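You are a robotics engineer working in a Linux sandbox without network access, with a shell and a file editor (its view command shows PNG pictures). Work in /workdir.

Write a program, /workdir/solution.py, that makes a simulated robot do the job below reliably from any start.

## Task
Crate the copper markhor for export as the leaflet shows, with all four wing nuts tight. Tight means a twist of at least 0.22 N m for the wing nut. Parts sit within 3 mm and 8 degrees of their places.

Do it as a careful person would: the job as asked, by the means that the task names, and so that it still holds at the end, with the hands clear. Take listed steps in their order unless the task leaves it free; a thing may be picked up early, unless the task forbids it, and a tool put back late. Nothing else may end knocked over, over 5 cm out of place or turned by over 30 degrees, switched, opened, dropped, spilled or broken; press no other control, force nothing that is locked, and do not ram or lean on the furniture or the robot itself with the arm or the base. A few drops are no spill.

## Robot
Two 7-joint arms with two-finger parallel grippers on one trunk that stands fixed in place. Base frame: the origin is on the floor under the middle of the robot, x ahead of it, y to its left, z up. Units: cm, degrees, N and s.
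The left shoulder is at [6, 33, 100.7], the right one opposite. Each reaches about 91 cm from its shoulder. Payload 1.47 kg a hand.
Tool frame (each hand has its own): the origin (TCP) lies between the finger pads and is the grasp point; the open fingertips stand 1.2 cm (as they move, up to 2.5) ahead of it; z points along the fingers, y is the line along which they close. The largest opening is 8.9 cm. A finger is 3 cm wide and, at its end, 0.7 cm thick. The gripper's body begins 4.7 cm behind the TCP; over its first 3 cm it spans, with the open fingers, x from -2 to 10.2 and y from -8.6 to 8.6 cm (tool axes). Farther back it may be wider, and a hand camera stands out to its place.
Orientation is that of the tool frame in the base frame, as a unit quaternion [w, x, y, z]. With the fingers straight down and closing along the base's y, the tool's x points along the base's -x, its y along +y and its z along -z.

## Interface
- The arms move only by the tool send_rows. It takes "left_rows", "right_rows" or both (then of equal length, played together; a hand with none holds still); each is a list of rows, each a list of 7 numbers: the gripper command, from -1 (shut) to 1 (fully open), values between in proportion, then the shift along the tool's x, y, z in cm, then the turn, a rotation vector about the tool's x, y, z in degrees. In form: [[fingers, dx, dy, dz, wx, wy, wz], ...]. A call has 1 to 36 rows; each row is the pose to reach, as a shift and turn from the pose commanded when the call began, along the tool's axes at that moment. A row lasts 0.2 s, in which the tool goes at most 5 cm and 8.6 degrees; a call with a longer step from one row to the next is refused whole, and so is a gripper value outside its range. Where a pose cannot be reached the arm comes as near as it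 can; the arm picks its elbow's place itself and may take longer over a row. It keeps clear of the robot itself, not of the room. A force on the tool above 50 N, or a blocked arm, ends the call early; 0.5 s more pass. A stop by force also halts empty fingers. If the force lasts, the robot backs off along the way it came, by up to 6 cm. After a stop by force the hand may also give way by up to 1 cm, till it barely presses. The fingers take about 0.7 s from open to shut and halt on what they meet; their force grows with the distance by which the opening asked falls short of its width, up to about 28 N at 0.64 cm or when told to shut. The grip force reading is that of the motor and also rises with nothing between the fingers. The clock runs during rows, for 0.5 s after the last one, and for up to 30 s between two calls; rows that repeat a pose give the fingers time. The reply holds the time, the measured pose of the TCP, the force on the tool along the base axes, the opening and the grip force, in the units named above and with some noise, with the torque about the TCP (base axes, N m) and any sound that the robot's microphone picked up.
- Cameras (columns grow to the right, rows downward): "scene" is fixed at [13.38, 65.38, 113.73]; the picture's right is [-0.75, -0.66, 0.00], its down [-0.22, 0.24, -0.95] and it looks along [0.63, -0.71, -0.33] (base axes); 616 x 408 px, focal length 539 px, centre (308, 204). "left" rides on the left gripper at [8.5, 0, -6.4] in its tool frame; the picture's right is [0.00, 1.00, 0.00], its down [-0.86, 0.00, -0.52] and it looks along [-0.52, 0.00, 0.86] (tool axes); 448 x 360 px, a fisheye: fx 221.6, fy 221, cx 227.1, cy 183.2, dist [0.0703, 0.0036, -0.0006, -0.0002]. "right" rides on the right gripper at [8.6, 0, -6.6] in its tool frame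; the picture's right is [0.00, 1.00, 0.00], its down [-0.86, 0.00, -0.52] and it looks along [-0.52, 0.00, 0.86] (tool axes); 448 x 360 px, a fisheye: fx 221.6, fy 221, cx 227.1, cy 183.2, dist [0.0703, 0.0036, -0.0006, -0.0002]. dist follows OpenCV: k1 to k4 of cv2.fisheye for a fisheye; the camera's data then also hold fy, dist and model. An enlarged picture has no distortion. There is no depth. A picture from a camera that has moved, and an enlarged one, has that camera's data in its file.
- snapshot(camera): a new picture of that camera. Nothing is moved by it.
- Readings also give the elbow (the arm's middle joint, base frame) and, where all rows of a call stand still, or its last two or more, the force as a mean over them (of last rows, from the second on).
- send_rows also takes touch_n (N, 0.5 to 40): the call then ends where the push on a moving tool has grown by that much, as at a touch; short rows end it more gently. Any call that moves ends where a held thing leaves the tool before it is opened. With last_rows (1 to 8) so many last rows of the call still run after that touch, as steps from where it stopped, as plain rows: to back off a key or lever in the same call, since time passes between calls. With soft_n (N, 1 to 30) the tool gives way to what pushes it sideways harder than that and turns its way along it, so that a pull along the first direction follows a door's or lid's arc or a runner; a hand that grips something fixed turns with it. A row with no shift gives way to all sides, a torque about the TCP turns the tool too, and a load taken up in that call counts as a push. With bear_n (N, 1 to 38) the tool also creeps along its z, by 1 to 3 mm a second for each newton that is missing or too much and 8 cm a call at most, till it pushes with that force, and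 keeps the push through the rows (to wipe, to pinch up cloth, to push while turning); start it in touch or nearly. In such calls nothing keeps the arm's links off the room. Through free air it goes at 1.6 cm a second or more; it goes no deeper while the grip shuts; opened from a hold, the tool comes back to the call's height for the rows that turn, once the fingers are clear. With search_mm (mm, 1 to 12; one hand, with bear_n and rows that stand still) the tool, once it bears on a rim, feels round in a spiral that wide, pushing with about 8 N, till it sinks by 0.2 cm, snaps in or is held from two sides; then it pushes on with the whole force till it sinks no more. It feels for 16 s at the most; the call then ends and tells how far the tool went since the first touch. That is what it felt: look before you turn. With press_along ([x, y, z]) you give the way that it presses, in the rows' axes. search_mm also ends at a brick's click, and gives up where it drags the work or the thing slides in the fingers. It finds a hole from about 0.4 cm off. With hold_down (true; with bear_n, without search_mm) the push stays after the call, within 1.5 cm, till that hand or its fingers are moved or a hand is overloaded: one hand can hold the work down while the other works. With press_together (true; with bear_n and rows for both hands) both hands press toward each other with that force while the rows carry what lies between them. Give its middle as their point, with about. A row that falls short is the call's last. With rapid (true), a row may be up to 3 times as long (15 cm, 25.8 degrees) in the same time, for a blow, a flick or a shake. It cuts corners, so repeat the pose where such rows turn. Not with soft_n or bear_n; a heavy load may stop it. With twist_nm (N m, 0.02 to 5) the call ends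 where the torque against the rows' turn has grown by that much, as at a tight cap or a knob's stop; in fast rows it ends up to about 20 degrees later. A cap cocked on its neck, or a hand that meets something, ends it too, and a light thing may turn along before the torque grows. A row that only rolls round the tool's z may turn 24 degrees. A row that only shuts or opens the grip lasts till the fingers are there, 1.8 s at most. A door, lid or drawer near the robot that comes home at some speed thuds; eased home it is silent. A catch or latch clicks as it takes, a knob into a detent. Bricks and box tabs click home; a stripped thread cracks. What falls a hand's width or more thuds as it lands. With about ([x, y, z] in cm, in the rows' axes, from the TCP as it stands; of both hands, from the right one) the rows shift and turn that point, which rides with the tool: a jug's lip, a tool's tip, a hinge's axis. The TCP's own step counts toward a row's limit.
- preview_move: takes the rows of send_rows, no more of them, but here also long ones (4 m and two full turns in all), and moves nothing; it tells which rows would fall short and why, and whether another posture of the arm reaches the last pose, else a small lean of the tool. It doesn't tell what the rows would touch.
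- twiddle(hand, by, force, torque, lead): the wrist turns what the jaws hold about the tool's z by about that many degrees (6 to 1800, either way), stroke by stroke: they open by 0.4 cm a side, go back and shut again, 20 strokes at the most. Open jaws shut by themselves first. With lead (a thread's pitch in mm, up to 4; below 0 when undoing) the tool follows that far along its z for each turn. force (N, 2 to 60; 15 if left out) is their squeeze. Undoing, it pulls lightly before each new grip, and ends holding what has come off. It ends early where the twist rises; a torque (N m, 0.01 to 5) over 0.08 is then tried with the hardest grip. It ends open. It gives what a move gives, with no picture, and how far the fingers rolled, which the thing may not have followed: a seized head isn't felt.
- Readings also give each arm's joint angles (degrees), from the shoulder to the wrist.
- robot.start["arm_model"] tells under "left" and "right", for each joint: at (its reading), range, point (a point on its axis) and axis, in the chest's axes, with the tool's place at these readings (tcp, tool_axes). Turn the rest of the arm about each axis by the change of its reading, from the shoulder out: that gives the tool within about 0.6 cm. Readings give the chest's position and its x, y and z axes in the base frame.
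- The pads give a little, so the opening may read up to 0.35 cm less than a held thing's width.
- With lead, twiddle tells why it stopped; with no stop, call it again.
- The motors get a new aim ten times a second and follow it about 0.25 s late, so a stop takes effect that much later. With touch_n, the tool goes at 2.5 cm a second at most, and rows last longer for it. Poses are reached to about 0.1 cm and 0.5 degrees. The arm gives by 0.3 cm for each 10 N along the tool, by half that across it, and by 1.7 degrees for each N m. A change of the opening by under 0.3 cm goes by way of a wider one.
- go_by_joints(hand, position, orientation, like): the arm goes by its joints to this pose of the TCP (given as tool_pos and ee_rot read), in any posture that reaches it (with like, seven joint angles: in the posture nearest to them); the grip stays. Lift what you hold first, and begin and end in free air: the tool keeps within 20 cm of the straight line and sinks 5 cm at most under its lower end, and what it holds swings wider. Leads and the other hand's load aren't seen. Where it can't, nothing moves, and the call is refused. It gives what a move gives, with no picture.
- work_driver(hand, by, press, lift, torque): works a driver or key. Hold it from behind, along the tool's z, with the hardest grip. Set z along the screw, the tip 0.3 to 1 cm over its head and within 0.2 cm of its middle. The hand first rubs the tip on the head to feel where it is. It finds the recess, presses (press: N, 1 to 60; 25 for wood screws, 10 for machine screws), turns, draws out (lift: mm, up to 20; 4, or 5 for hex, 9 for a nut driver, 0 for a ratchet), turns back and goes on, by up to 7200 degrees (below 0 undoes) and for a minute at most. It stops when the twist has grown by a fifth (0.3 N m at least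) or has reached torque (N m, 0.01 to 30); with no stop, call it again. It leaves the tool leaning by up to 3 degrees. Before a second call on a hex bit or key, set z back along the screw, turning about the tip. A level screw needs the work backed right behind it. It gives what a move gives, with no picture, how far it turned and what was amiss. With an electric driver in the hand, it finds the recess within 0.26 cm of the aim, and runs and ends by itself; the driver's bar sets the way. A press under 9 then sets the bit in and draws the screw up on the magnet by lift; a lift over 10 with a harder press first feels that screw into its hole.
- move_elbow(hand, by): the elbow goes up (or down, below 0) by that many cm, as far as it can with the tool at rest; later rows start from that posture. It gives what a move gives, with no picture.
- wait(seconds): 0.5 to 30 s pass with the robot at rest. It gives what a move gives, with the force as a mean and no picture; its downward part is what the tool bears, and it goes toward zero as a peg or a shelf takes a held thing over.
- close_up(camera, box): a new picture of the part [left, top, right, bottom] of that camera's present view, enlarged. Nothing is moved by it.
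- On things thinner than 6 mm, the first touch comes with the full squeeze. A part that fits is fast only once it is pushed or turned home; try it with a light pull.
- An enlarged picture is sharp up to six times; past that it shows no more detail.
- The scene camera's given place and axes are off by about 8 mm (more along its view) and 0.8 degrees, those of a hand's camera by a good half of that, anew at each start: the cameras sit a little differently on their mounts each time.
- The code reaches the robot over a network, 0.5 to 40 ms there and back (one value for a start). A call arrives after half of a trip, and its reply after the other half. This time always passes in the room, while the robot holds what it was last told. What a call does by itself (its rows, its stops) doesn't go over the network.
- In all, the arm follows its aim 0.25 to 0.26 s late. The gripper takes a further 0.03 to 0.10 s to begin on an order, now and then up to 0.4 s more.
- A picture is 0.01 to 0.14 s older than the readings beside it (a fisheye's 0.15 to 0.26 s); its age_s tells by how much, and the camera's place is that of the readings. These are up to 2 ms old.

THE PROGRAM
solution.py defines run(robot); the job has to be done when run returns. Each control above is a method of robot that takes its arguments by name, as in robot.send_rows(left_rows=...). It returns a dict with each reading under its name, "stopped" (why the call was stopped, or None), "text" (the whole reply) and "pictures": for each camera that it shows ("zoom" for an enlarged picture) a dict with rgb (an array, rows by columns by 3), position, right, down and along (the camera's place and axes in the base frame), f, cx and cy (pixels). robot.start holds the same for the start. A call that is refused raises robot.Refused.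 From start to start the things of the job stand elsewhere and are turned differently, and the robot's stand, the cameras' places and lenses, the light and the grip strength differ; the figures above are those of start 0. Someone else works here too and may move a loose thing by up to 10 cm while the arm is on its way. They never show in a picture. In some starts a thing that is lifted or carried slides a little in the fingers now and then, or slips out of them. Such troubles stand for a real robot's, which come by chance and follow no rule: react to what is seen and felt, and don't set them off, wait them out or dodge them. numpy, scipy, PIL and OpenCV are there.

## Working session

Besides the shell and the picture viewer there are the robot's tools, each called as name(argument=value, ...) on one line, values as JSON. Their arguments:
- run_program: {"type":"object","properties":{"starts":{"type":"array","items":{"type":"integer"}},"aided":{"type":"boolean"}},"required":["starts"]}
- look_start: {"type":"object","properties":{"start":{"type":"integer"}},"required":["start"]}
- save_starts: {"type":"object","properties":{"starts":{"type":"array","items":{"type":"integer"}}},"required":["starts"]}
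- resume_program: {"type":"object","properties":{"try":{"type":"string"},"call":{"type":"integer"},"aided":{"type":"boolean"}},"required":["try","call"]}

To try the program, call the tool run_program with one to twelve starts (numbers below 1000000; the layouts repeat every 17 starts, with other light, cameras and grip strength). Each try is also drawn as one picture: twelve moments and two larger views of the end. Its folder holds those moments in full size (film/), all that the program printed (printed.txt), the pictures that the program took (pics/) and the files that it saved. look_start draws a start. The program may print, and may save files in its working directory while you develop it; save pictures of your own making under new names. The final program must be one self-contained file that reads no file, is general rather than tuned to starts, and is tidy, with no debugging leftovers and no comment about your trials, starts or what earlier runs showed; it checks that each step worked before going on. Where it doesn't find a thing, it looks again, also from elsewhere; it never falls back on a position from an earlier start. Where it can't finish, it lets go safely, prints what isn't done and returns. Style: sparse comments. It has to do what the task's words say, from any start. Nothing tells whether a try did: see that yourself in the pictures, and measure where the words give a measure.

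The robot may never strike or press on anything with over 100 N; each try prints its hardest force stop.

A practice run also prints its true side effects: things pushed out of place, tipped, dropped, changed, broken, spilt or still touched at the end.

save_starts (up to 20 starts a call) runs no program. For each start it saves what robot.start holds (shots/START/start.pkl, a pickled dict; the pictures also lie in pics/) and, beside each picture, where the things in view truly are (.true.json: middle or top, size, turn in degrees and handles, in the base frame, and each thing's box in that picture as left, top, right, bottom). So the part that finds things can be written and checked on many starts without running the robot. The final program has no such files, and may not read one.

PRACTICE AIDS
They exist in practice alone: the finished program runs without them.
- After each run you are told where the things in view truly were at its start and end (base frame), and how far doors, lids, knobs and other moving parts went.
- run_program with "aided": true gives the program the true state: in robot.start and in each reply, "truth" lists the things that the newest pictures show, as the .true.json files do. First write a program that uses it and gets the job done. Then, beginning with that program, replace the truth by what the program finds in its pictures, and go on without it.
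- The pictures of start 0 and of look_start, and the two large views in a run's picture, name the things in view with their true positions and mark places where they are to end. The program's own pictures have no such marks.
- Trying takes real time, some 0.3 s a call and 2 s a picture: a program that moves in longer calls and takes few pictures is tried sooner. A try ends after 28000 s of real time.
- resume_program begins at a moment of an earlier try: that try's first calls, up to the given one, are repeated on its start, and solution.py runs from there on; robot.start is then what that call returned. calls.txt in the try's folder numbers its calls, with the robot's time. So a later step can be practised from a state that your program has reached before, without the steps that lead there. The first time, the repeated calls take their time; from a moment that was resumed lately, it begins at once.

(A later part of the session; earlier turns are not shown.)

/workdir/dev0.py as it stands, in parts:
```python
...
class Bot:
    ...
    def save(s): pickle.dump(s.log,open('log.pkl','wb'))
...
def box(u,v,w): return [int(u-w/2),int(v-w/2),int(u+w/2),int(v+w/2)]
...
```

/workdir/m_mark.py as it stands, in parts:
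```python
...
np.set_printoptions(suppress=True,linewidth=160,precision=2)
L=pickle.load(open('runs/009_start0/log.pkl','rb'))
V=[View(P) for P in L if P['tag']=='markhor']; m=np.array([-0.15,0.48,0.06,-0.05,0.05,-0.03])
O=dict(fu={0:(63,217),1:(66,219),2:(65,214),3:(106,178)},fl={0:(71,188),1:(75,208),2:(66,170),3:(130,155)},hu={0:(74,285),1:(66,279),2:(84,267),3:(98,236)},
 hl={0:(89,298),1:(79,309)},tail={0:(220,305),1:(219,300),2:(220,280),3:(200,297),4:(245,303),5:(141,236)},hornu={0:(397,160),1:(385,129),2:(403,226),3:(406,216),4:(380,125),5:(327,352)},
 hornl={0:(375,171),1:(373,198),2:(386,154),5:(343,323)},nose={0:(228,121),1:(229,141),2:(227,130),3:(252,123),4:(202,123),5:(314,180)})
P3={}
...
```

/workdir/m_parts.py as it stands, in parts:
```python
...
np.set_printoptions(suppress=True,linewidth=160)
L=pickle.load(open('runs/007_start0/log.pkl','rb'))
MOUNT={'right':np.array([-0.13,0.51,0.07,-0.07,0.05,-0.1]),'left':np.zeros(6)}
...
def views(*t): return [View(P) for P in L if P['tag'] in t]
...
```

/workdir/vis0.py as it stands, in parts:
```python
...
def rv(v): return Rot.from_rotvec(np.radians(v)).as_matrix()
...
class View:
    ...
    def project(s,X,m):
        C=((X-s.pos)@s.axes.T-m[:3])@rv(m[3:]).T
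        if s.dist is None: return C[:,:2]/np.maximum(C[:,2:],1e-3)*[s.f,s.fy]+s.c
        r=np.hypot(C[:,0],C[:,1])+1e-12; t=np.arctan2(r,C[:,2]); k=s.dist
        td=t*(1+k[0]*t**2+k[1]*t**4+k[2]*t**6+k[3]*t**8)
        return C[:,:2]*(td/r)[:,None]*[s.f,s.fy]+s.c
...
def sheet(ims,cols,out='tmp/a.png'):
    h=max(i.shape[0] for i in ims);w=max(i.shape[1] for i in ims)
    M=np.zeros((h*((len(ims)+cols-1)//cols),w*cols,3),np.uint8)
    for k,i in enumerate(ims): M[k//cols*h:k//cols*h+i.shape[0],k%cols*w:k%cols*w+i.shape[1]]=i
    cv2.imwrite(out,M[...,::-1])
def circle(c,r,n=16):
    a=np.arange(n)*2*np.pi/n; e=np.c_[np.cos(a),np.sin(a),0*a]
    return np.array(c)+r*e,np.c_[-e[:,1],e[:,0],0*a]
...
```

View /workdir/tmp/m.png

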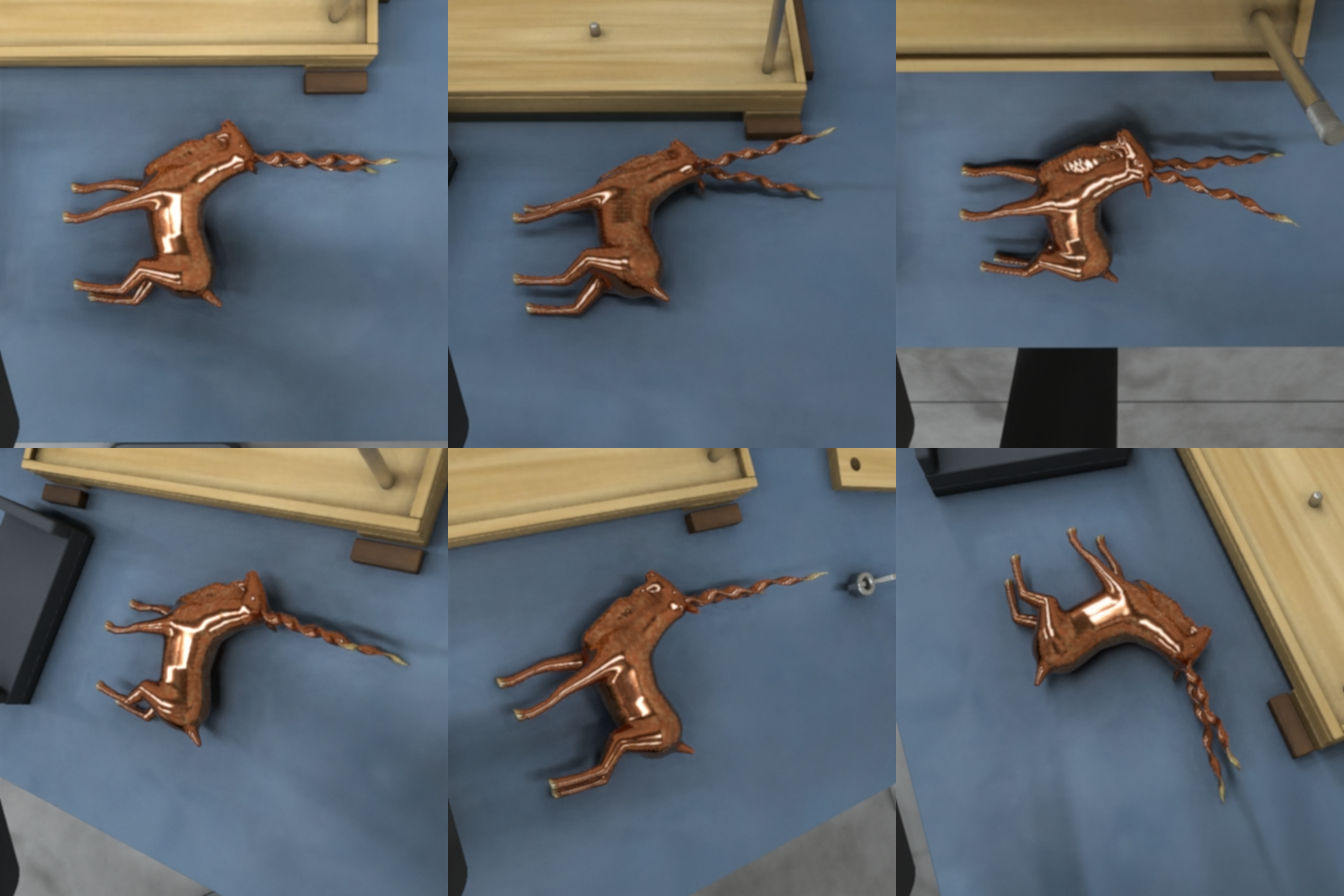

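View /workdir/tmp/b.png

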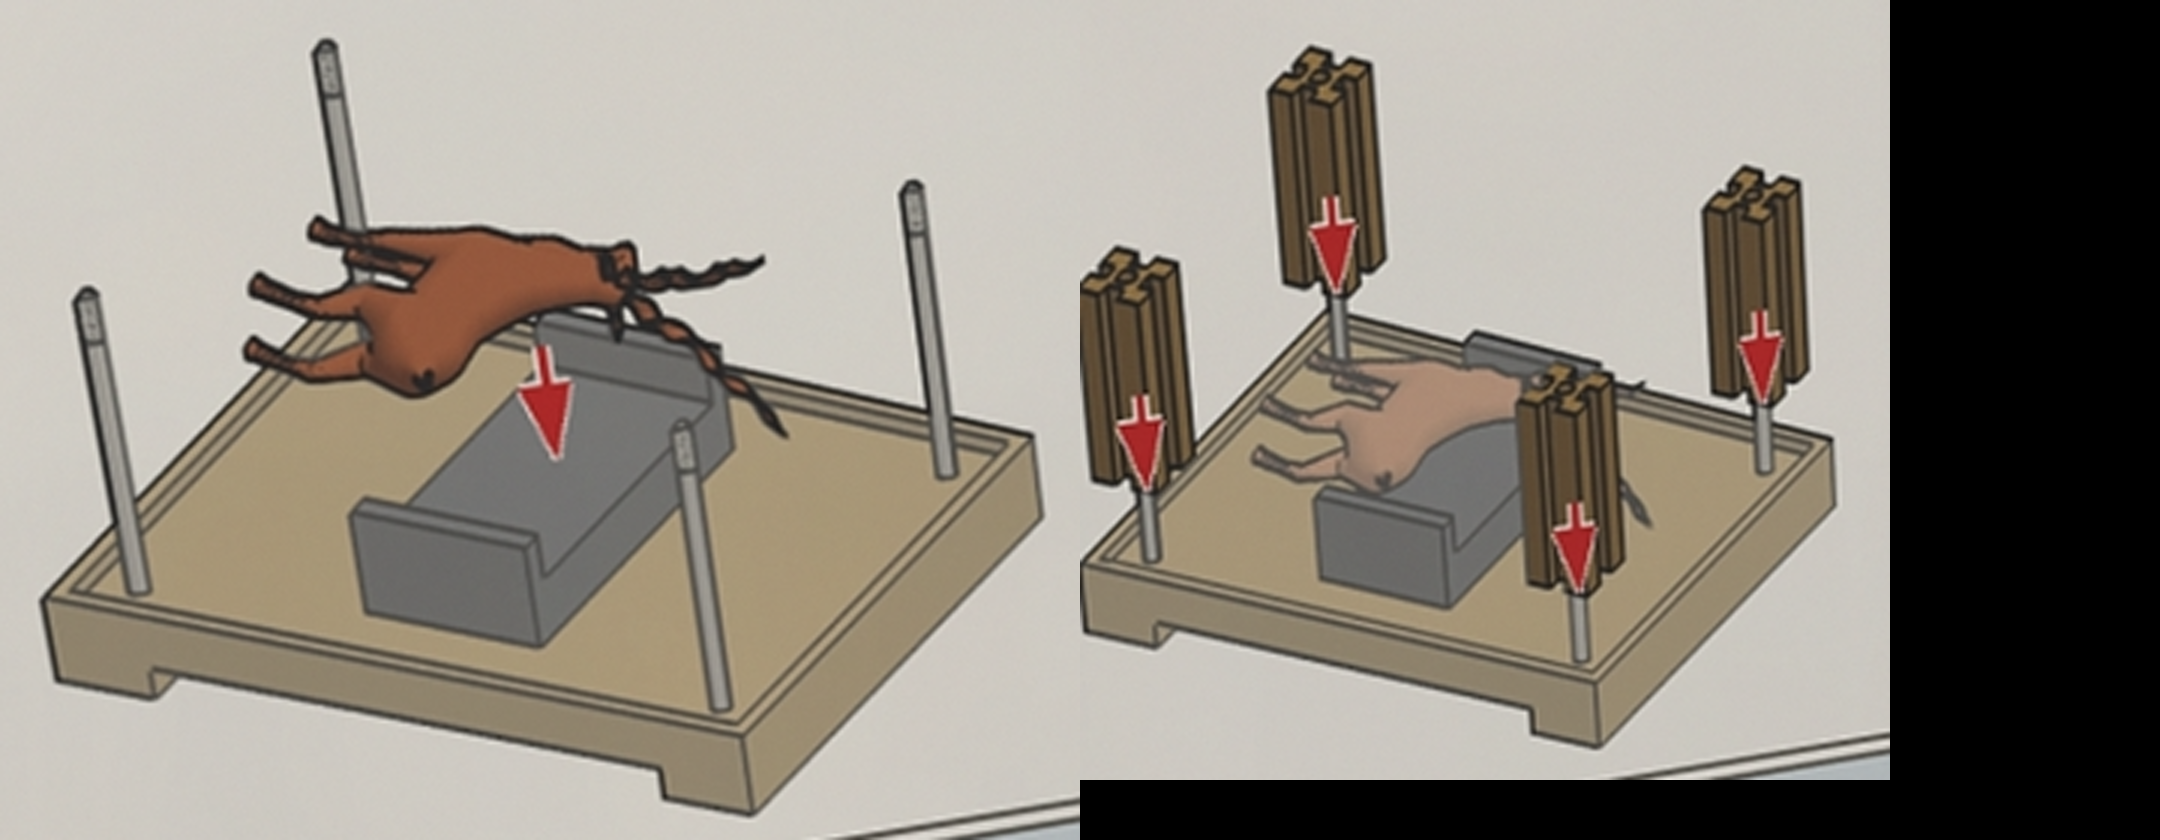

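```bash
cd /workdir && sed -i 's/,4:(380,125),5:(327,352)}/,4:(380,125)}/; s/,2:(386,154),5:(343,323)}/,2:(386,154)}/' m_mark.py && python3 m_mark.py; python3 -c "
import json;print([t for t in json.load(open('shots/0/pics/000_scene.true.json')) if 'markhor' in str(t)] if isinstance(json.load(open('shots/0/pics/000_scene.true.json')),list) else json.load(open('shots/0/pics/000_scene.true.json')))" | cut -c1-1500
```

```text
fu [59.96 -2.03 75.8 ] 1.5
fl [61.43 -1.97 74.35] 0.9
hu [56.9  -2.52 75.88] 1.1
hl [56.1  -2.87 74.42] 0.6
tail [55.97 -9.16 75.8 ] 0.9
hornu [ 62.1  -16.77  78.83] 23.9
hornl [ 62.2  -16.74  74.11] 1.8
nose [64.34 -9.48 76.04] 1.6
dlt [2.89 0.5  0.3  3.73 2.65 2.73 1.69 2.18 0.39 2.91 1.45 1.55 1.54 4.41 3.38 1.36 2.92 2.23 4.38]
dlt [4.02 1.4  2.34 0.38 0.64 1.18 0.74 3.33 1.71 1.25 1.98 2.53 1.98 1.36 0.16 1.45]
local {'fu': [0.95, 7.51, -0.2], 'hu': [-2.15, 7.51, -0.12], 'hl': [-3.0, 7.28, -1.58], 'fl': [2.41, 7.34, -1.65], 'hornu': [0.76, -7.38, 2.83], 'hornl': [0.85, -7.37, -1.89], 'tail': [-4.11, 1.1, -0.2]} [ 4.1  -0.53  0.04]
-0.3 [-0.7   5.81  3.7   3.06  2.85 -0.66] 6.139735275730281
0 [-0.49  5.59  3.69  3.06  2.85 -0.67] 6.131858675543606
0.3 [-0.28  5.38  3.68  3.05  2.85 -0.67] 6.1242046112837
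[ -1.77   4.21   0.3    0.11  -0.57  -0.08   0.79   1.99   4.52  17.05  -8.6  -16.93  -1.73  -5.76   1.89   2.8    1.31   0.38   1.09   0.24   1.8    0.32
   5.63  10.02  -3.43 -12.23   0.62  -2.13]
{'time_s': 0.0, 'things': [{'name': 'foam bed', 'centre': [59.7, 5.6, 75.6], 'size': [5.6, 10.8, 3.3], 'yaw': -99.0, 'tilt': 0, 'foot_top_z': [74.0, 77.3], 'box': [298, 260, 372, 314]}, {'name': 'copper markhor miniature', 'centre': [60.2, -9.6, 76.0], 'size': [8.6, 5.9, 14.9], 'yaw': 9.0, 'tilt': 83, 'foot_top_z': [72.1, 79.8], 'box': [352, 221, 406, 283]}, {'name': 'grooved post', 'centre': [55.4, 22.3, 77.7], 'size': [2.6, 2.6, 7.4], 'yaw': -68.0, 'tilt': 0, 'foot_top_z': [74.0, 81.4], 'box': [265, 294, 292, 359]}, {'name': 'grooved post', 'centre': [67.2, 19.1, 77.7], 'size': [2.6, 2.6, 7.4], 'yaw': -64.0, 'tilt': 0, 'foot_top_z': [74.0, 81.4], 'box': [222, 260, 247, 316]}, {'name': 'grooved post', 'centre': [69.4, 13.8, 77.7], 'size': [2.6, 2.6, 7.4], 'yaw': -74.0, 'tilt': 0, 'foot_top_z': [74.0, 81.4], 'box': [239, 245, 263, 299]}, {'name': 'grooved post', 'centre': [57.6, 12.8, 77.7], 'size': [2.6, 2.6, 7.4], 'yaw': -64.0, 'tilt': 0, 'foot_top_z': [74.0, 81.4], 'box': [303, 265, 326, 323]}, {'name': 'long slat', 'centre': [73.5, 25.0, 75.8], 'size': [17.3, 0.6, 3.7], 'yaw': -90.0, 'tilt': 0, 'foot_top_z': [74.0, 77.7], 'box': [118, 269, 222, 336]}, {'name': 'long slat', 'centre': [77.0, 25.0, 75.8], 'size': [17.3, 0.6, 3.7], 'yaw': -90.0, 'tilt': 0, 'foot_top_z': [74.0, 77.7], 'box': [104, 263, 208, 327]}, {'name': 'long slat', 'centre': [80.5, 25.0, 75.8], 'size': [17.3, 0.6, 3.7], 'yaw': -90.0, 'tilt': 0, 'foot_top_z': [74.0, 77.7], 'box': [91, 257, 194, 318]}, {'nam
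```

```bash
cd /workdir && sed -i 's/,3:(406,216),4:(380,125)}/,4:(380,125)}/' m_mark.py && python3 m_mark.py
```

```text
fu [59.96 -2.03 75.8 ] 1.5
fl [61.43 -1.97 74.35] 0.9
hu [56.9  -2.52 75.88] 1.1
hl [56.1  -2.87 74.42] 0.6
tail [55.97 -9.16 75.8 ] 0.9
hornu [ 62.1  -16.16  79.59] 1.9
hornl [ 62.2  -16.74  74.11] 1.8
nose [64.34 -9.48 76.04] 1.6
dlt [2.89 0.5  0.3  3.73 2.65 2.73 1.69 2.18 0.39 2.91 1.45 1.55 1.54 4.41 3.38 1.36 2.92 2.23 4.38]
dlt [4.02 1.4  2.34 0.38 0.64 1.18 0.74 3.33 1.71 1.25 1.98 2.53 1.98 1.36 0.16 1.45]
local {'fu': [0.95, 7.51, -0.2], 'hu': [-2.15, 7.51, -0.12], 'hl': [-3.0, 7.28, -1.58], 'fl': [2.41, 7.34, -1.65], 'hornu': [0.85, -6.77, 3.59], 'hornl': [0.85, -7.37, -1.89], 'tail': [-4.11, 1.1, -0.2]} [ 4.1  -0.53  0.04]
-0.3 [-0.78  5.6   3.7   5.66  3.03  0.23] 2.29673794198255
0 [-0.58  5.38  3.69  5.66  3.03  0.23] 2.2769985703725246
0.3 [-0.37  5.16  3.68  5.66  3.03  0.22] 2.2577205725810776
[-1.63  2.89  2.23 -1.06 -0.36 -1.49 -2.01  0.29 -2.85  2.23 -5.81 -2.38  3.43  0.33  2.11  1.6   2.84 -0.72  1.37 -1.04 -0.11 -1.17  1.   -2.01 -2.35 -0.02
  4.01  2.86]
```

```bash
cd /workdir && python3 - <<'E'
import pickle,json
st=pickle.load(open('shots/0/start.pkl','rb'))
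print({k:v for k,v in st['arm_model']['left'].items()})
print([k for k in st])
import numpy as np
for s in range(17):
    T=[]
    for c in('scene','left','right'):
        T+=json.load(open(f'shots/{s}/pics/000_{c}.true.json'))['things']
    seen={}
    for t in T: seen[(t['name'],*t['centre'])]=t
    print(s,'long',sorted([(t['centre'][0],t['centre'][1],t['yaw']) for t in seen.values() if t['name']=='long slat']),'posts',sorted([(t['centre'][0],t['centre'][1],t['yaw']) for t in seen.values() if 'post' in t['name']]))
E
sed -i "s#runs/007_start0#runs/009_start0#; s#^x=go('pallet-left'.*#x=np.array([-0.25,0.13,-1.18,0.42,0.48,0.35])#; s#'right':np.array(\[.*\]),'left'#'right':np.array([-0.15,0.48,0.06,-0.05,0.05,-0.03]),'left'#; s#for p,vs in((.*#for p,vs in(([57.6,12.8,-64],V),):#" m_parts.py && python3 m_parts.py
```

```text
{'at': [60.62, -28.61, -32.8, 117.76, -15.05, 86.98, -148.07], 'range': [[-175.0, 175.0], [-116.0, 118.0], [-175.0, 175.0], [-3.0, 181.0], [-175.0, 175.0], [-95.0, 178.0], [-175.0, 175.0]], 'point': [[6.0, 33.0, 0.0], [6.0, 33.0, 0.0], [-0.88, 45.22, 25.72], [3.5, 43.24, 27.84], [33.92, 26.65, 33.5], [33.92, 26.65, 33.5], [40.37, 22.63, 23.8]], 'axis': [[0.0, 0.0, -1.0], [0.8714, 0.4907, 0.0], [0.2349, -0.4172, -0.8779], [0.4991, 0.8268, -0.2594], [-0.8475, 0.5281, 0.0528], [0.5289, 0.8487, -0.0001], [0.0002, 0.0, 1.0]], 'slides': [False, False, False, False, False, False, False], 'tcp': [40.37, 22.63, 8.82], 'tool_axes': [[-1.0, 0.0, 0.0002], [0.0, 1.0, 0.0], [-0.0002, 0.0, -1.0]]}
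['stopped', 'text', 'clock', 'left_tool_pos', 'left_ee_rot', 'left_contact_force', 'left_wrist_torque', 'left_gripper_width', 'left_gripper_force', 'left_joint angles', 'left_elbow', 'right_tool_pos', 'right_ee_rot', 'right_contact_force', 'right_wrist_torque', 'right_gripper_width', 'right_gripper_force', 'right_joint angles', 'right_elbow', 'chest position', 'chest axes', 'pictures', 'arm_model']
0 long [(73.5, 25.0, -90.0), (77.0, 25.0, -90.0), (80.5, 25.0, -90.0), (86.1, 18.8, -73.0)] posts [(55.4, 22.3, -68.0), (57.6, 12.8, -64.0), (67.2, 19.1, -64.0), (69.4, 13.8, -74.0)]
1 long [(72.3, 28.1, -82.0), (77.0, 25.0, -90.0), (80.5, 25.0, -90.0), (84.0, 25.0, -90.0)] posts [(57.6, 18.8, -113.0), (58.3, 11.1, -65.0), (66.4, 19.5, -51.0), (69.0, 14.6, -87.0)]
2 long [(73.5, 25.0, -90.0), (77.0, 25.0, -90.0), (80.5, 25.0, -90.0), (84.0, 25.0, -90.0)] posts [(55.4, 21.6, -116.0), (63.6, 19.0, -121.0), (69.8, 16.3, -67.0), (71.6, 10.8, -86.0)]
3 long [(69.7, 19.8, -90.0), (76.7, 28.7, -95.0), (86.6, 16.3, -90.0), (91.0, 18.0, -105.0)] posts [(54.2, 14.6, -51.0), (55.9, 20.4, -98.0), (62.3, 19.8, -122.0), (62.8, 11.0, -103.0)]
4 long [(71.3, 27.9, -77.0), (77.5, 27.2, -85.0), (84.1, 23.9, -90.0), (90.6, 12.7, -114.0)] posts [(56.3, 19.8, -80.0), (63.1, 22.5, -107.0), (65.3, 17.0, -82.0), (70.0, 11.5, -121.0)]
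5 long [(71.8, 22.0, -111.0), (77.0, 25.0, -90.0), (80.5, 25.0, -90.0), (84.0, 25.0, -90.0)] posts [(54.9, 17.4, -103.0), (55.2, 21.8, -93.0), (63.1, 19.2, -105.0), (72.9, 10.2, -95.0)]
6 long [(72.0, 22.5, -91.0), (76.3, 26.8, -96.0), (87.9, 24.6, -83.0), (92.5, 24.2, -100.0)] posts [(52.6, 13.8, -78.0), (53.8, 18.7, -113.0), (66.0, 13.4, -87.0), (68.5, 19.8, -98.0)]
7 long [(71.4, 22.5, -105.0), (77.0, 25.0, -90.0), (80.1, 20.3, -83.0), (84.0, 25.0, -90.0)] posts [(53.1, 15.0, -85.0), (55.6, 20.3, -108.0), (65.8, 11.1, -85.0), (71.7, 10.3, -105.0)]
8 long [(72.4, 23.6, -103.0), (77.0, 25.0, -90.0), (80.5, 25.0, -90.0), (86.3, 29.3, -88.0)] posts [(54.8, 15.3, -101.0), (56.5, 21.6, -118.0), (65.1, 13.6, -68.0), (72.3, 11.8, -90.0)]
9 long [(70.1, 29.5, -86.0), (73.5, 25.0, -90.0), (80.5, 25.0, -90.0), (83.7, 20.2, -84.0)] posts [(53.7, 20.0, -95.0), (63.1, 19.9, -116.0), (68.9, 9.7, -57.0), (69.2, 16.1, -88.0)]
10 long [(71.7, 27.8, -69.0), (77.0, 25.0, -90.0), (80.5, 25.0, -90.0), (85.7, 28.0, -93.0)] posts [(54.2, 13.5, -76.0), (55.8, 18.6, -84.0), (67.3, 13.8, -80.0), (73.1, 10.3, -112.0)]
11 long [(73.5, 25.0, -90.0), (77.1, 28.9, -89.0), (84.0, 25.0, -90.0), (87.3, 25.5, -86.0)] posts [(57.0, 18.5, -109.0), (58.3, 11.2, -102.0), (68.0, 19.0, -63.0), (71.1, 13.3, -99.0)]
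12 long [(70.4, 24.5, -95.0), (77.0, 25.0, -90.0), (80.5, 25.0, -90.0), (83.9, 28.6, -91.0)] posts [(52.4, 15.0, -85.0), (65.6, 12.4, -97.0), (65.8, 19.2, -106.0), (71.9, 12.8, -82.0)]
13 long [(73.9, 27.1, -86.0), (76.9, 30.3, -91.0), (84.0, 25.0, -90.0), (88.0, 27.1, -81.0)] posts [(52.4, 19.0, -89.0), (63.5, 19.3, -97.0), (68.7, 18.0, -100.0), (69.3, 11.5, -110.0)]
14 long [(72.4, 21.2, -103.0), (77.0, 25.0, -90.0), (84.0, 25.0, -90.0), (86.3, 23.5, -90.0)] posts [(57.9, 20.2, -84.0), (58.7, 14.3, -109.0), (66.9, 20.8, -75.0), (73.0, 9.5, -97.0)]
15 long [(70.1, 24.8, -89.0), (72.9, 28.1, -93.0), (80.2, 22.3, -87.0), (84.1, 26.6, -88.0)] posts [(53.5, 20.0, -111.0), (58.2, 13.9, -107.0), (61.9, 19.1, -107.0), (68.5, 12.4, -110.0)]
16 long [(73.5, 25.0, -90.0), (77.0, 25.0, -90.0), (84.0, 25.0, -90.0), (90.0, 22.1, -106.0)] posts [(56.9, 12.5, -91.0), (57.3, 20.9, -87.0), (63.1, 14.6, -104.0), (69.3, 15.3, -78.0)]
post [ 57.693  12.889 -64.339   1.276   0.372   0.684   7.387   0.364] med 0.008
short [ 63.059  31.567 -89.955   5.567   0.286   3.655   1.542   3.097   0.198] med 0.004
long [ 73.51   25.118 -89.979   8.561   0.287   3.586   1.509   3.093   0.564] med 0.005
foam [ 59.776   5.665 -99.184   2.776   5.347   1.851   0.635   3.159] med 0.008
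lid [ 72.741 -35.483 -98.997  10.651   7.662   0.709   4.498   1.365   2.158   9.34    6.362   0.367] med 0.006
nut [ 61.073 -23.431 -92.326   0.86    0.623   0.406   1.721   0.13    1.591   1.706] med 0.012
{'right': array([-0.15,  0.48,  0.06, -0.05,  0.05, -0.03]), 'left': array([-0.25,  0.13, -1.18,  0.42,  0.48,  0.35])}
```

View /workdir/tmp/a.png

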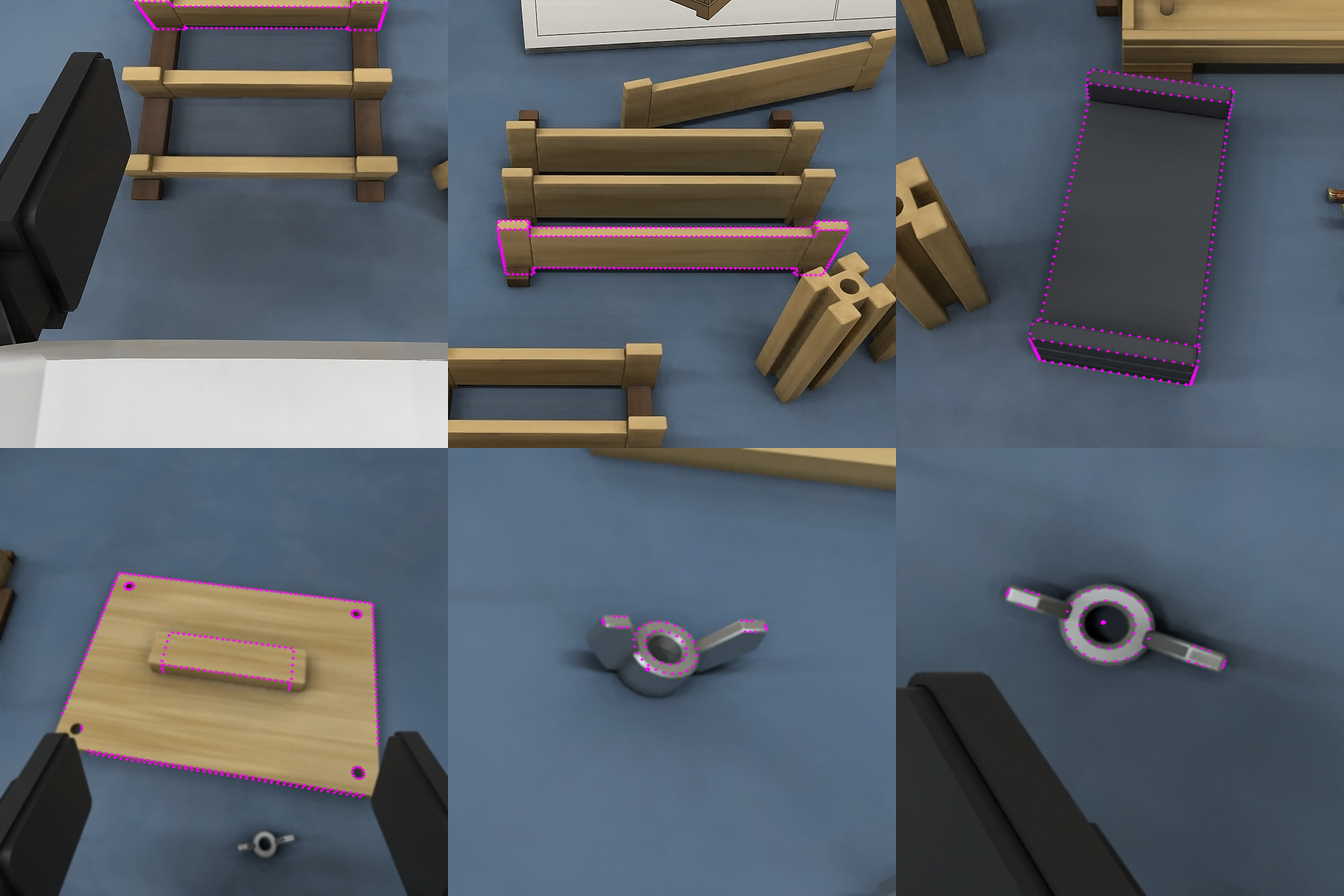

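```bash
cd /workdir && cat > m_carve.py <<'E'
from vis0 import *
L=pickle.load(open('runs/009_start0/log.pkl','rb'))
V=[View(P) for P in L if P['tag']=='markhor']; m=np.array([-0.15,0.48,0.06,-0.05,0.05,-0.03])
C=np.array([60.2,-9.6,76.0]); R=rv([0,0,9])@rv([5.66,3.03,0]).T   # flat frame -> world
s=.05; xs=np.arange(5.5,-5.5,-s); ys=np.arange(8.5,-8.5,-s)
G=np.stack(np.meshgrid(xs,ys,indexing='ij'),-1).reshape(-1,2)
def ortho(v,z):
    uv=v.project(np.c_[G,np.full(len(G),z)]@R.T+C,m).astype(np.float32).reshape(len(xs),len(ys),2)
    return uv
ims=[]
im=cv2.remap(V[0].rgb,ortho(V[0],0),None,cv2.INTER_CUBIC)
masks=[]
for v in V:
    f=v.img; red=(f[...,0]-f[...,2]>-8)|(f.min(2)>170)
    masks.append(cv2.morphologyEx(red.astype(np.uint8),cv2.MORPH_CLOSE,np.ones((3,3))).astype(np.float32))
zs=np.arange(-3,3.01,.1); occ=np.array([np.min([cv2.remap(k,ortho(v,z),None,cv2.INTER_LINEAR) for k,v in zip(masks,V)],0)>.5 for z in zs])
sym=occ&occ[::-1]
np.save('tmp/occ.npy',occ)
top=np.where(occ.any(0),zs[len(zs)-1-np.argmax(occ[::-1],0)],-3)
h=cv2.applyColorMap(np.clip((top+3)/6*255,0,255).astype(np.uint8),cv2.COLORMAP_JET)[...,::-1]
out=[]
for a in(im,h):
    a=cv2.resize(a,None,fx=3,fy=3,interpolation=cv2.INTER_CUBIC).copy()
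    for x in range(-5,6):
        r=int((5.5-x)/s*3); cv2.line(a,(0,r),(a.shape[1],r),(255,255,255) if x==0 else (120,200,120),1); cv2.putText(a,str(x),(2,r-2),0,.5,(255,255,0),1)
    for y in range(-8,9):
        c=int((8.5-y)/s*3); cv2.line(a,(c,0),(c,a.shape[0]),(255,255,255) if y==0 else (120,200,120),1); cv2.putText(a,str(y),(c+2,14),0,.5,(255,255,0),1)
    out.append(a)
sheet(out,1)
E
python3 m_carve.py
```

```text
(no output)
```

View /workdir/tmp/a.png

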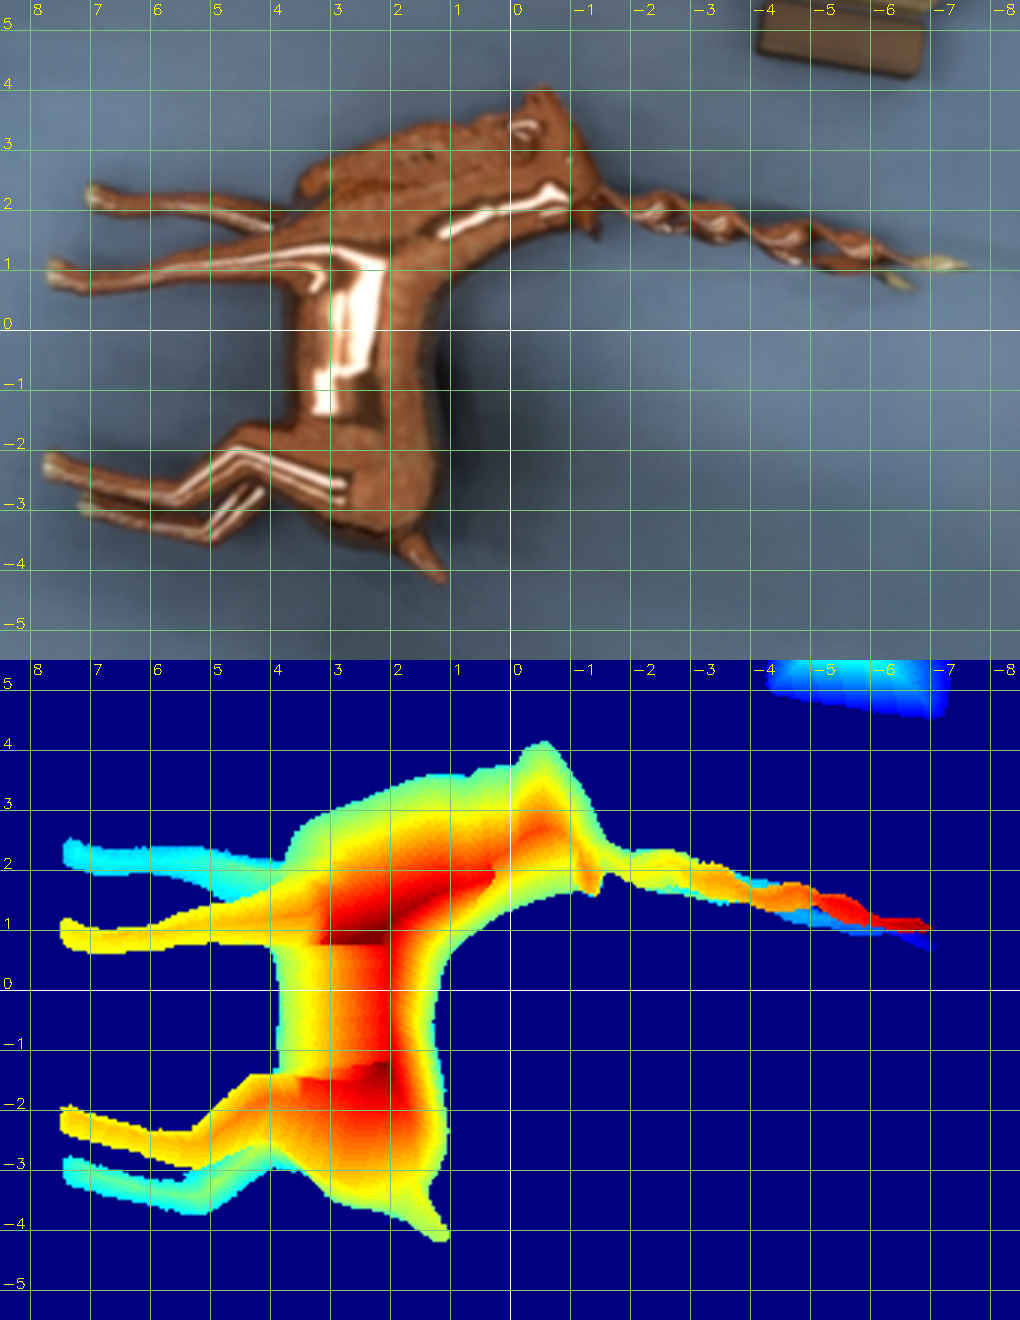

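```bash
cd /workdir && mkdir -p src && cat > src/a_geom.py <<'E'
"""Crates the markhor: foam bed, markhor, posts, two tiers of slats, lid, wing nuts.

Lengths are in cm, angles in degrees; poses are 4x4 matrices in the base frame.
"""
import itertools

import cv2
import numpy as np
from scipy.spatial.transform import Rotation


class Trouble(Exception):
    """A step did not work."""


# ---------------------------------------------------------------- geometry

def pose(at=(0, 0, 0), turn=(0, 0, 0)):
    T = np.eye(4)
    T[:3, :3] = Rotation.from_rotvec(np.radians(turn)).as_matrix()
    T[:3, 3] = at
    return T


def flat(x=0, y=0, z=0, yaw=0):
    return pose((x, y, z), (0, 0, yaw))


def pointing(azimuth, tilt=0, lean=0):
    """Fingers down, camera toward the azimuth; tilted toward the camera and leant along the jaws."""
    return flat(yaw=azimuth) @ pose(turn=(0, -tilt, 0)) @ pose(turn=(180 + lean, 0, 0))


def inverse(T):
    return np.linalg.inv(T)


def apply(T, points):
    return np.asarray(points, float) @ T[:3, :3].T + T[:3, 3]


def moved(T, by):
    return pose(by) @ T


def lifted(T, dz):
    return moved(T, (0, 0, dz))


def turn_of(T):
    return np.degrees(Rotation.from_matrix(T[:3, :3]).as_rotvec())


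def yaw_of(T):
    return np.degrees(np.arctan2(T[1, 0], T[0, 0]))


def tilt_of(T):
    return np.degrees(np.arccos(np.clip(T[2, 2], -1, 1)))


def wrap(angle, period=360):
    return (angle + period / 2) % period - period / 2


def norm(v):
    return np.linalg.norm(v, axis=-1)


def unit(v):
    return v / np.maximum(norm(v), 1e-12)[..., None]


def apart(A, B):
    return norm(A[:3, 3] - B[:3, 3])


def as_boxes(rows):
    return np.sort(np.array(rows, float).reshape(-1, 3, 2), axis=2)


def depth_in(points, boxes):
    """How deep each point lies in the boxes; negative outside."""
    if not len(boxes):
        return np.full(len(points), -99.0)
    out = np.maximum(boxes[None, :, :, 0] - points[:, None], points[:, None] - boxes[None, :, :, 1])
    return -(norm(np.maximum(out, 0)) + np.minimum(out.max(2), 0)).min(1)


def hidden(points, eye, boxes):
    if not len(boxes):
        return np.zeros(len(points), bool)
    way = eye - points
    way = np.where(abs(way) < 1e-9, 1e-9, way)[:, None]
    a = (boxes[None, :, :, 0] - points[:, None]) / way
    b = (boxes[None, :, :, 1] - points[:, None]) / way
    enter, leave = np.minimum(a, b).max(2), np.maximum(a, b).min(2)
    return ((leave > enter) & (leave > 0) & (enter < 1)).any(1)


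def along(a, b, step):
    a, b = np.array(a, float), np.array(b, float)
    n = max(1, int(norm(b[:3] - a[:3]) / step))
    return a + (b - a) * ((np.arange(n) + 0.5) / n)[:, None]


class Shape:
    """A part as boxes, level rings (x, y, z, radius), lines and round limbs (two such rings)."""

    def __init__(self, boxes=(), rings=(), lines=(), limbs=(), cover=(), step=0.3, period=180):
        self.period = period
        self.boxes = as_boxes(list(boxes) + list(cover))
        rows = [row for box in as_boxes(boxes) for row in self.box_edges(box, step)]
        for x, y, z, r in rings:
            for a in np.linspace(0, 2 * np.pi, 16, endpoint=False):
                rows.append([x + r * np.cos(a), y + r * np.sin(a), z, -np.sin(a), np.cos(a), 0, 0, 0, 0.02])
        for a, b in lines:
            rows += [[*p, *unit(np.subtract(b, a)), 0, 0, 0.02] for p in along(a, b, step)]
        self.edges = np.array(rows).reshape(-1, 9)
        self.balls = np.array([[*p, *unit(np.subtract(b, a)[:3]), k] for k, (a, b) in enumerate(limbs)
                               for p in along(a, b, step)]).reshape(-1, 8)
        body = np.r_[self.edges[:, :3], self.balls[:, :3]]
        self.bounds = np.array([body.min(0), body.max(0)])
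        self.corners = np.array(list(itertools.product(*self.bounds.T)))

    def box_edges(self, box, step):
        axes = np.eye(3)
        for i, j, k in (0, 1, 2), (1, 2, 0), (2, 0, 1):
            for sj, sk in itertools.product((0, 1), repeat=2):
                base = axes[j] * box[j, sj] + axes[k] * box[k, sk]
                points = along(base + axes[i] * box[i, 0], base + axes[i] * box[i, 1], step)
                u, v = 0.02 * axes[j] * (2 * sj - 1), 0.02 * axes[k] * (2 * sk - 1)
                sharp = np.all([depth_in(points + d, self.boxes) < 0 for d in (u - v, v - u, u + v)], 0)
                yield from ([*p, *axes[i], *(u + v)] for p in points[sharp])

    def outline(self, eye):
        """Points and directions of the edges seen from the eye."""
        edges = self.edges[~hidden(self.edges[:, :3] + self.edges[:, 6:], eye, self.boxes), :6]
        if len(self.balls):
            centre, radius, axis, limb = np.split(self.balls, [3, 4, 7], axis=1)
            side = radius * unit(np.cross(eye - centre, axis))
            rim, axis, limb = np.r_[centre + side, centre - side], np.r_[axis, axis], np.r_[limb, limb]
            off = norm(np.cross(centre[None] - rim[:, None], unit(eye - rim)[:, None]))
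            covered = ((off < radius.T + 0.03) & (limb != limb[:len(centre)].T)).any(1)
            edges = np.r_[edges, np.c_[rim, axis][~covered & ~hidden(rim, eye, self.boxes)]]
        return edges[:, :3], edges[:, 3:]


E
cat > src/c_vision.py <<'E'
# ---------------------------------------------------------------- pictures

class View:
    """One picture. The camera's mounting error is kept apart, as it is learnt later."""

    def __init__(self, picture, camera, screens):
        self.camera, self.screens = camera, screens
        self.image = cv2.GaussianBlur(picture["rgb"].astype(np.float32), (0, 0), 0.8)
        self.given = camera_pose(picture)
        self.focal = np.array([picture["f"], picture.get("fy", picture["f"])])
        self.centre = np.array([picture["cx"], picture["cy"]]) - 0.5
        self.dist = picture.get("dist")

    @property
    def pose(self):
        return self.given @ self.camera.error

    @property
    def eye(self):
        return self.pose[:3, 3]

    def pixels(self, points, place=None):
        C = apply(inverse(self.pose if place is None else place), points)
        if self.dist is None:
            return C[..., :2] / np.maximum(C[..., 2:], 1e-3) * self.focal + self.centre
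        angle = np.arctan2(norm(C[..., :2]), C[..., 2])
        bent = angle * np.polyval([*self.dist[::-1], 1], angle ** 2)
        return unit(C[..., :2]) * bent[..., None] * self.focal + self.centre

    def shows(self, points, screens=(), border=4):
        uv = self.pixels(points)
        seen = ((uv > border) & (uv < np.array(self.image.shape[1::-1]) - 1 - border)).all(1)
        for boxes, T in [*self.screens, *screens]:
            back = inverse(T)
            seen[seen] = ~hidden(apply(back, points[seen]), apply(back, self.eye), boxes)
        return seen

    def sample(self, uv):
        uv = uv.astype(np.float32)
        return cv2.remap(self.image, uv[..., 0], uv[..., 1], cv2.INTER_LINEAR, borderMode=cv2.BORDER_REPLICATE)

    def match(self, shape, T, reach, screens):
        """Pairs the visible outline with the nearest clear colour steps across it."""
        local, ways = shape.outline(apply(inverse(T), self.eye))
        points = apply(T, local)
        uv = self.pixels(points)
        ways = (self.pixels(apply(T, local + 0.01 * ways)) - uv) / 0.01
        scale = self.focal[0] / norm(points - self.eye)
        keep = self.shows(points, screens) & (norm(ways) > 0.3 * scale)
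        if keep.sum() < 3:
            return None
        local, uv, ways, scale = local[keep], uv[keep], unit(ways[keep]), scale[keep]
        normal = ways[:, ::-1] * [-1, 1]
        span = max(reach * np.median(scale), 2)
        steps = np.arange(-int(span) - 3, int(span) + 4)
        across = uv[:, None] + steps[:, None] * normal[:, None]
        profile = sum(self.sample(across + k * ways[:, None]) for k in (-2, 0, 2)) / 3
        slope = norm(profile[:, 2:] - profile[:, :-2]) / 2
        a, b, c = slope[:, :-2], slope[:, 1:-1], slope[:, 2:]
        offset = steps[2:-2] + 0.5 * (a - c) / np.minimum(a - 2 * b + c, -1e-6)
        peak = np.where((b >= a) & (b > c) & (abs(offset) < span), b, 0)
        best = np.arange(len(uv)), np.argmax(np.sqrt(peak) * np.exp(-(offset / span) ** 2), 1)
        weight = np.where(peak[best] > 2, np.minimum(peak[best] / 10, 1), 0)
        return local, uv + normal * np.where(weight > 0, offset[best], 0)[:, None], normal, scale, weight


def camera_pose(picture):
    U, _, V = np.linalg.svd(np.array([picture[k] for k in ("right", "down", "along")], float).T)
    T = pose(picture["position"])
    T[:3, :3] = U @ V
    return T


def fit(shape, T, views, slack, reach=0.5, screens=(), mount=(0,) * 6):
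    """Lays the shape's edges on the pictures, from T on, within the slack (its own axes).

    Gives the pose and the share of the outline that was found. With mount, the slack of the
    camera's place, the camera's error is put right as well.
    """
    slack = np.r_[slack, mount].astype(float)
    free = np.flatnonzero(slack)
    x = np.zeros(12)
    camera = views[0].camera
    error = camera.error
    for span in np.r_[np.geomspace(reach, 0.12, 5), 0.1]:
        pairs = [(v, v.match(shape, T @ pose(x[:3], x[3:6]), span, screens)) for v in views]
        pairs = [(v, m) for v, m in pairs if m]
        weight = np.concatenate([m[4] for _, m in pairs] + [[]])
        if np.count_nonzero(weight) < 10:
            camera.error = error
            return T, 0.0

        def misses(x):
            camera.error = error @ pose(x[6:9], x[9:])
            now = T @ pose(x[:3], x[3:6])
            return np.concatenate([((v.pixels(apply(now, local)) - uv) * normal).sum(1) / scale
                                   for v, (local, uv, normal, scale, _) in pairs])

        start = misses(x)
        J = np.stack([(misses(x + 1e-3 * np.eye(12)[i]) - start) / 1e-3 for i in free], 1)
        step = np.zeros(len(free))
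        for _ in range(12):
            miss = start + J @ step
            spread = max(2.2 * np.median(abs(miss[weight > 0])), 0.025)
            w = weight / (1 + (miss / spread) ** 2) ** 2 / 0.1 ** 2
            step = -np.linalg.solve(J.T @ (J * w[:, None]) + np.diag(slack[free] ** -2),
                                    J.T @ (w * start) + x[free] / slack[free] ** 2)
        x[free] += step
        miss = misses(x)
    close = np.maximum(0.07, 0.7 / np.concatenate([m[3] for _, m in pairs]))
    return T @ pose(x[:3], x[3:6]), np.mean((abs(miss) < close) & (weight > 0))


E
cat > m_limbs.py <<'E'
exec(open('src/a_geom.py').read()); exec(open('src/c_vision.py').read())
import pickle
from vis0 import sheet
np.set_printoptions(suppress=True,linewidth=160,precision=2)
class Cam: error=pose([-0.15,0.48,0.06],[.05,-.05,.03])
L=pickle.load(open('runs/009_start0/log.pkl','rb'))
PS=[P for P in L if P['tag']=='markhor']
V=[View(P,Cam,[]) for P in PS]
T=pose([60.2,-9.6,76.0],[0,0,9])@inverse(pose(turn=[5.66,3.03,0]))
CH=[[(-2.4,2.3,0,1.2),(-.4,2.5,0,1.25),(.9,2.3,0,1.3)],
    [(1.5,1.3,0,.85),(2.0,.3,0,.75),(2.3,-.6,0,.7)],
    [(2.3,-.7,0,.7),(3.0,-.65,0,.55),(3.9,-.55,0,.3)],
    [(2.4,3.2,0,.4),(2.8,2.2,0,.5),(3.0,1.1,0,.55),(3.1,.2,0,.55)],
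    [(-3.4,1.8,0,.3),(-4.15,1.1,0,.1)],
    [(1.2,3.6,.65,.45),(1.0,5.5,.65,.22),(.8,6.8,.6,.2),(.95,7.45,.55,.25)],
    [(1.7,3.6,-.65,.45),(2.15,5.5,-.8,.22),(2.1,6.8,-.9,.2),(2.3,7.45,-.9,.25)],
    [(-2.2,3.5,.7,.65),(-1.85,4.4,.7,.4),(-2.65,5.5,.7,.25),(-2.15,7.45,.7,.22)],
    [(-2.5,3.3,-.7,.65),(-2.6,4.1,-.7,.4),(-3.5,5.2,-.7,.25),(-3,7.4,-.7,.22)],
    [(2.1,-1.6,.3,.2),(1.7,-4,1.4,.27),(1.05,-7,2.8,.06)],
    [(2.1,-1.6,-.3,.2),(1.6,-4,-1.3,.27),(.75,-7.1,-2.6,.06)]]
def limbs(CH): return [(c[i],c[i+1]) for c in CH for i in range(len(c)-1)]
N=[len(c) for c in CH]; x=np.array([p for c in CH for p in c],float); x0=x.copy()
def chains(x): return np.split(x,np.cumsum(N)[:-1])
ends=[(o+i,o+i+1) for o,n in zip(np.r_[0,np.cumsum(N)],N) for i in range(n-1)]
for span in(.4,.3,.25,.2,.15,.15,.12):
    S=Shape(limbs=limbs(chains(x)),step=.2); rows=[];rhs=[];W=[]
    for v in V:
        local,uv,normal,scale,w=v.match(S,T,span,[]); eye=apply(inverse(T),v.eye)
        d=abs(norm(local[:,None]-S.balls[None,:,:3])-S.balls[:,3])+abs(((local[:,None]-S.balls[None,:,:3])*S.balls[:,4:7]).sum(2)); k=d.argmin(1)
        r=((v.pixels(apply(T,local))-uv)*normal).sum(1)/scale
        G=np.stack([((v.pixels(apply(T,local+1e-3*e))-v.pixels(apply(T,local)))*normal).sum(1)/scale/1e-3 for e in np.eye(3)],1)
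        for i in range(len(k)):
            b=S.balls[k[i]]; i0,i1=ends[int(b[7])]; t=norm(b[:3]-x[i0,:3])/norm(x[i1,:3]-x[i0,:3]); g=np.r_[G[i],G[i]@unit(local[i]-b[:3])]
            row=np.zeros(x.shape); row[i0]=g*(1-t); row[i1]=g*t; rows.append(row.ravel()); rhs.append(r[i]); W.append(w[i])
    J=np.array(rows);r=np.array(rhs);W=np.array(W);d=np.zeros(J.shape[1])
    for _ in range(8):
        e=r+J@d; w=W/(1+(e/.1)**2)/.07**2
        d=-np.linalg.solve(J.T@(J*w[:,None])+np.eye(len(d))/.1**2,J.T@(w*r)+(x-x0).ravel()/.1**2)
    x+=d.reshape(x.shape); print(span,np.median(abs(e)))
for c in chains(x): print('   ',[tuple(float(round(a,2)) for a in p) for p in c],',',sep='')
S=Shape(limbs=limbs(chains(x)),step=.2)
ims=[]
for v,P in zip(V,PS):
    T1,q=fit(S,T@flat(.2,-.2,0,2),[v],[.5,.5,0,0,0,5],.5); D=inverse(T)@T1; print(D[:3,3],turn_of(D),q)
    im=P['rgb'].copy()
    for u in v.pixels(apply(T,S.outline(apply(inverse(T),v.eye))[0])): cv2.circle(im,tuple(np.round(u*16).astype(int)),12,(0,255,0),-1,cv2.LINE_AA,4)
    ims.append(im)
sheet(ims[:6],3)
E
python3 m_limbs.py
```

```text
0.4 0.041283553439577896
0.3 0.03697939455035526
0.25 0.036883266039824746
0.2 0.034981840197471394
0.15 0.033201011671261355
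0.15 0.03253086526489089
0.12 0.030121733731778257
   [(-2.41, 2.41, -0.13, 1.23), (-0.36, 2.6, -0.12, 1.23), (0.86, 2.19, -0.17, 1.15)],
   [(1.44, 1.26, -0.23, 0.75), (1.94, 0.25, -0.2, 0.61), (2.31, -0.61, -0.08, 0.7)],
   [(2.31, -0.75, 0.01, 0.74), (2.99, -0.72, -0.16, 0.56), (3.89, -0.5, -0.16, 0.26)],
   [(2.36, 3.18, -0.13, 0.43), (2.88, 2.13, -0.13, 0.37), (3.03, 1.09, -0.14, 0.5), (3.17, 0.21, -0.08, 0.38)],
   [(-3.39, 1.79, 0.03, 0.19), (-4.15, 1.1, 0.09, 0.12)],
   [(1.2, 3.61, 0.76, 0.16), (1.0, 5.49, 0.64, 0.09), (0.84, 6.8, 0.59, 0.17), (1.02, 7.43, 0.52, 0.2)],
   [(1.78, 3.57, -0.75, 0.27), (2.22, 5.44, -0.98, 0.17), (2.18, 6.82, -1.02, 0.14), (2.36, 7.44, -0.99, 0.18)],
   [(-2.12, 3.45, 0.74, 0.63), (-1.68, 4.18, 0.78, 0.13), (-2.69, 5.37, 0.85, 0.09), (-2.11, 7.44, 0.71, 0.2)],
   [(-2.49, 3.3, -0.72, 0.61), (-2.57, 4.25, -0.74, 0.24), (-3.52, 5.33, -0.66, 0.09), (-3.06, 7.41, -0.72, 0.1)],
   [(2.15, -1.66, 0.18, 0.15), (1.76, -4.1, 1.2, 0.21), (1.0, -7.04, 2.7, 0.07)],
   [(2.16, -1.58, -0.41, 0.22), (1.58, -4.06, -1.17, 0.25), (0.76, -7.13, -2.55, 0.08)],
[-0.  0.  0.] [-0.    0.   -0.03] 0.8316831683168316
[ 0.   -0.06  0.  ] [-0.    0.    0.22] 0.7838709677419354
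[ 0.02 -0.    0.  ] [-0.    0.    0.16] 0.7947882736156352
[0.2  0.01 0.  ] [0.  0.  1.7] 0.7037037037037037
[0.   0.01 0.  ] [0.   0.   0.02] 0.8687943262411347
[ 0.04 -0.03  0.  ] [ 0.   -0.    0.08] 0.7204968944099379
[-0.03  0.04  0.  ] [-0.    0.   -0.01] 0.8348348348348348
```

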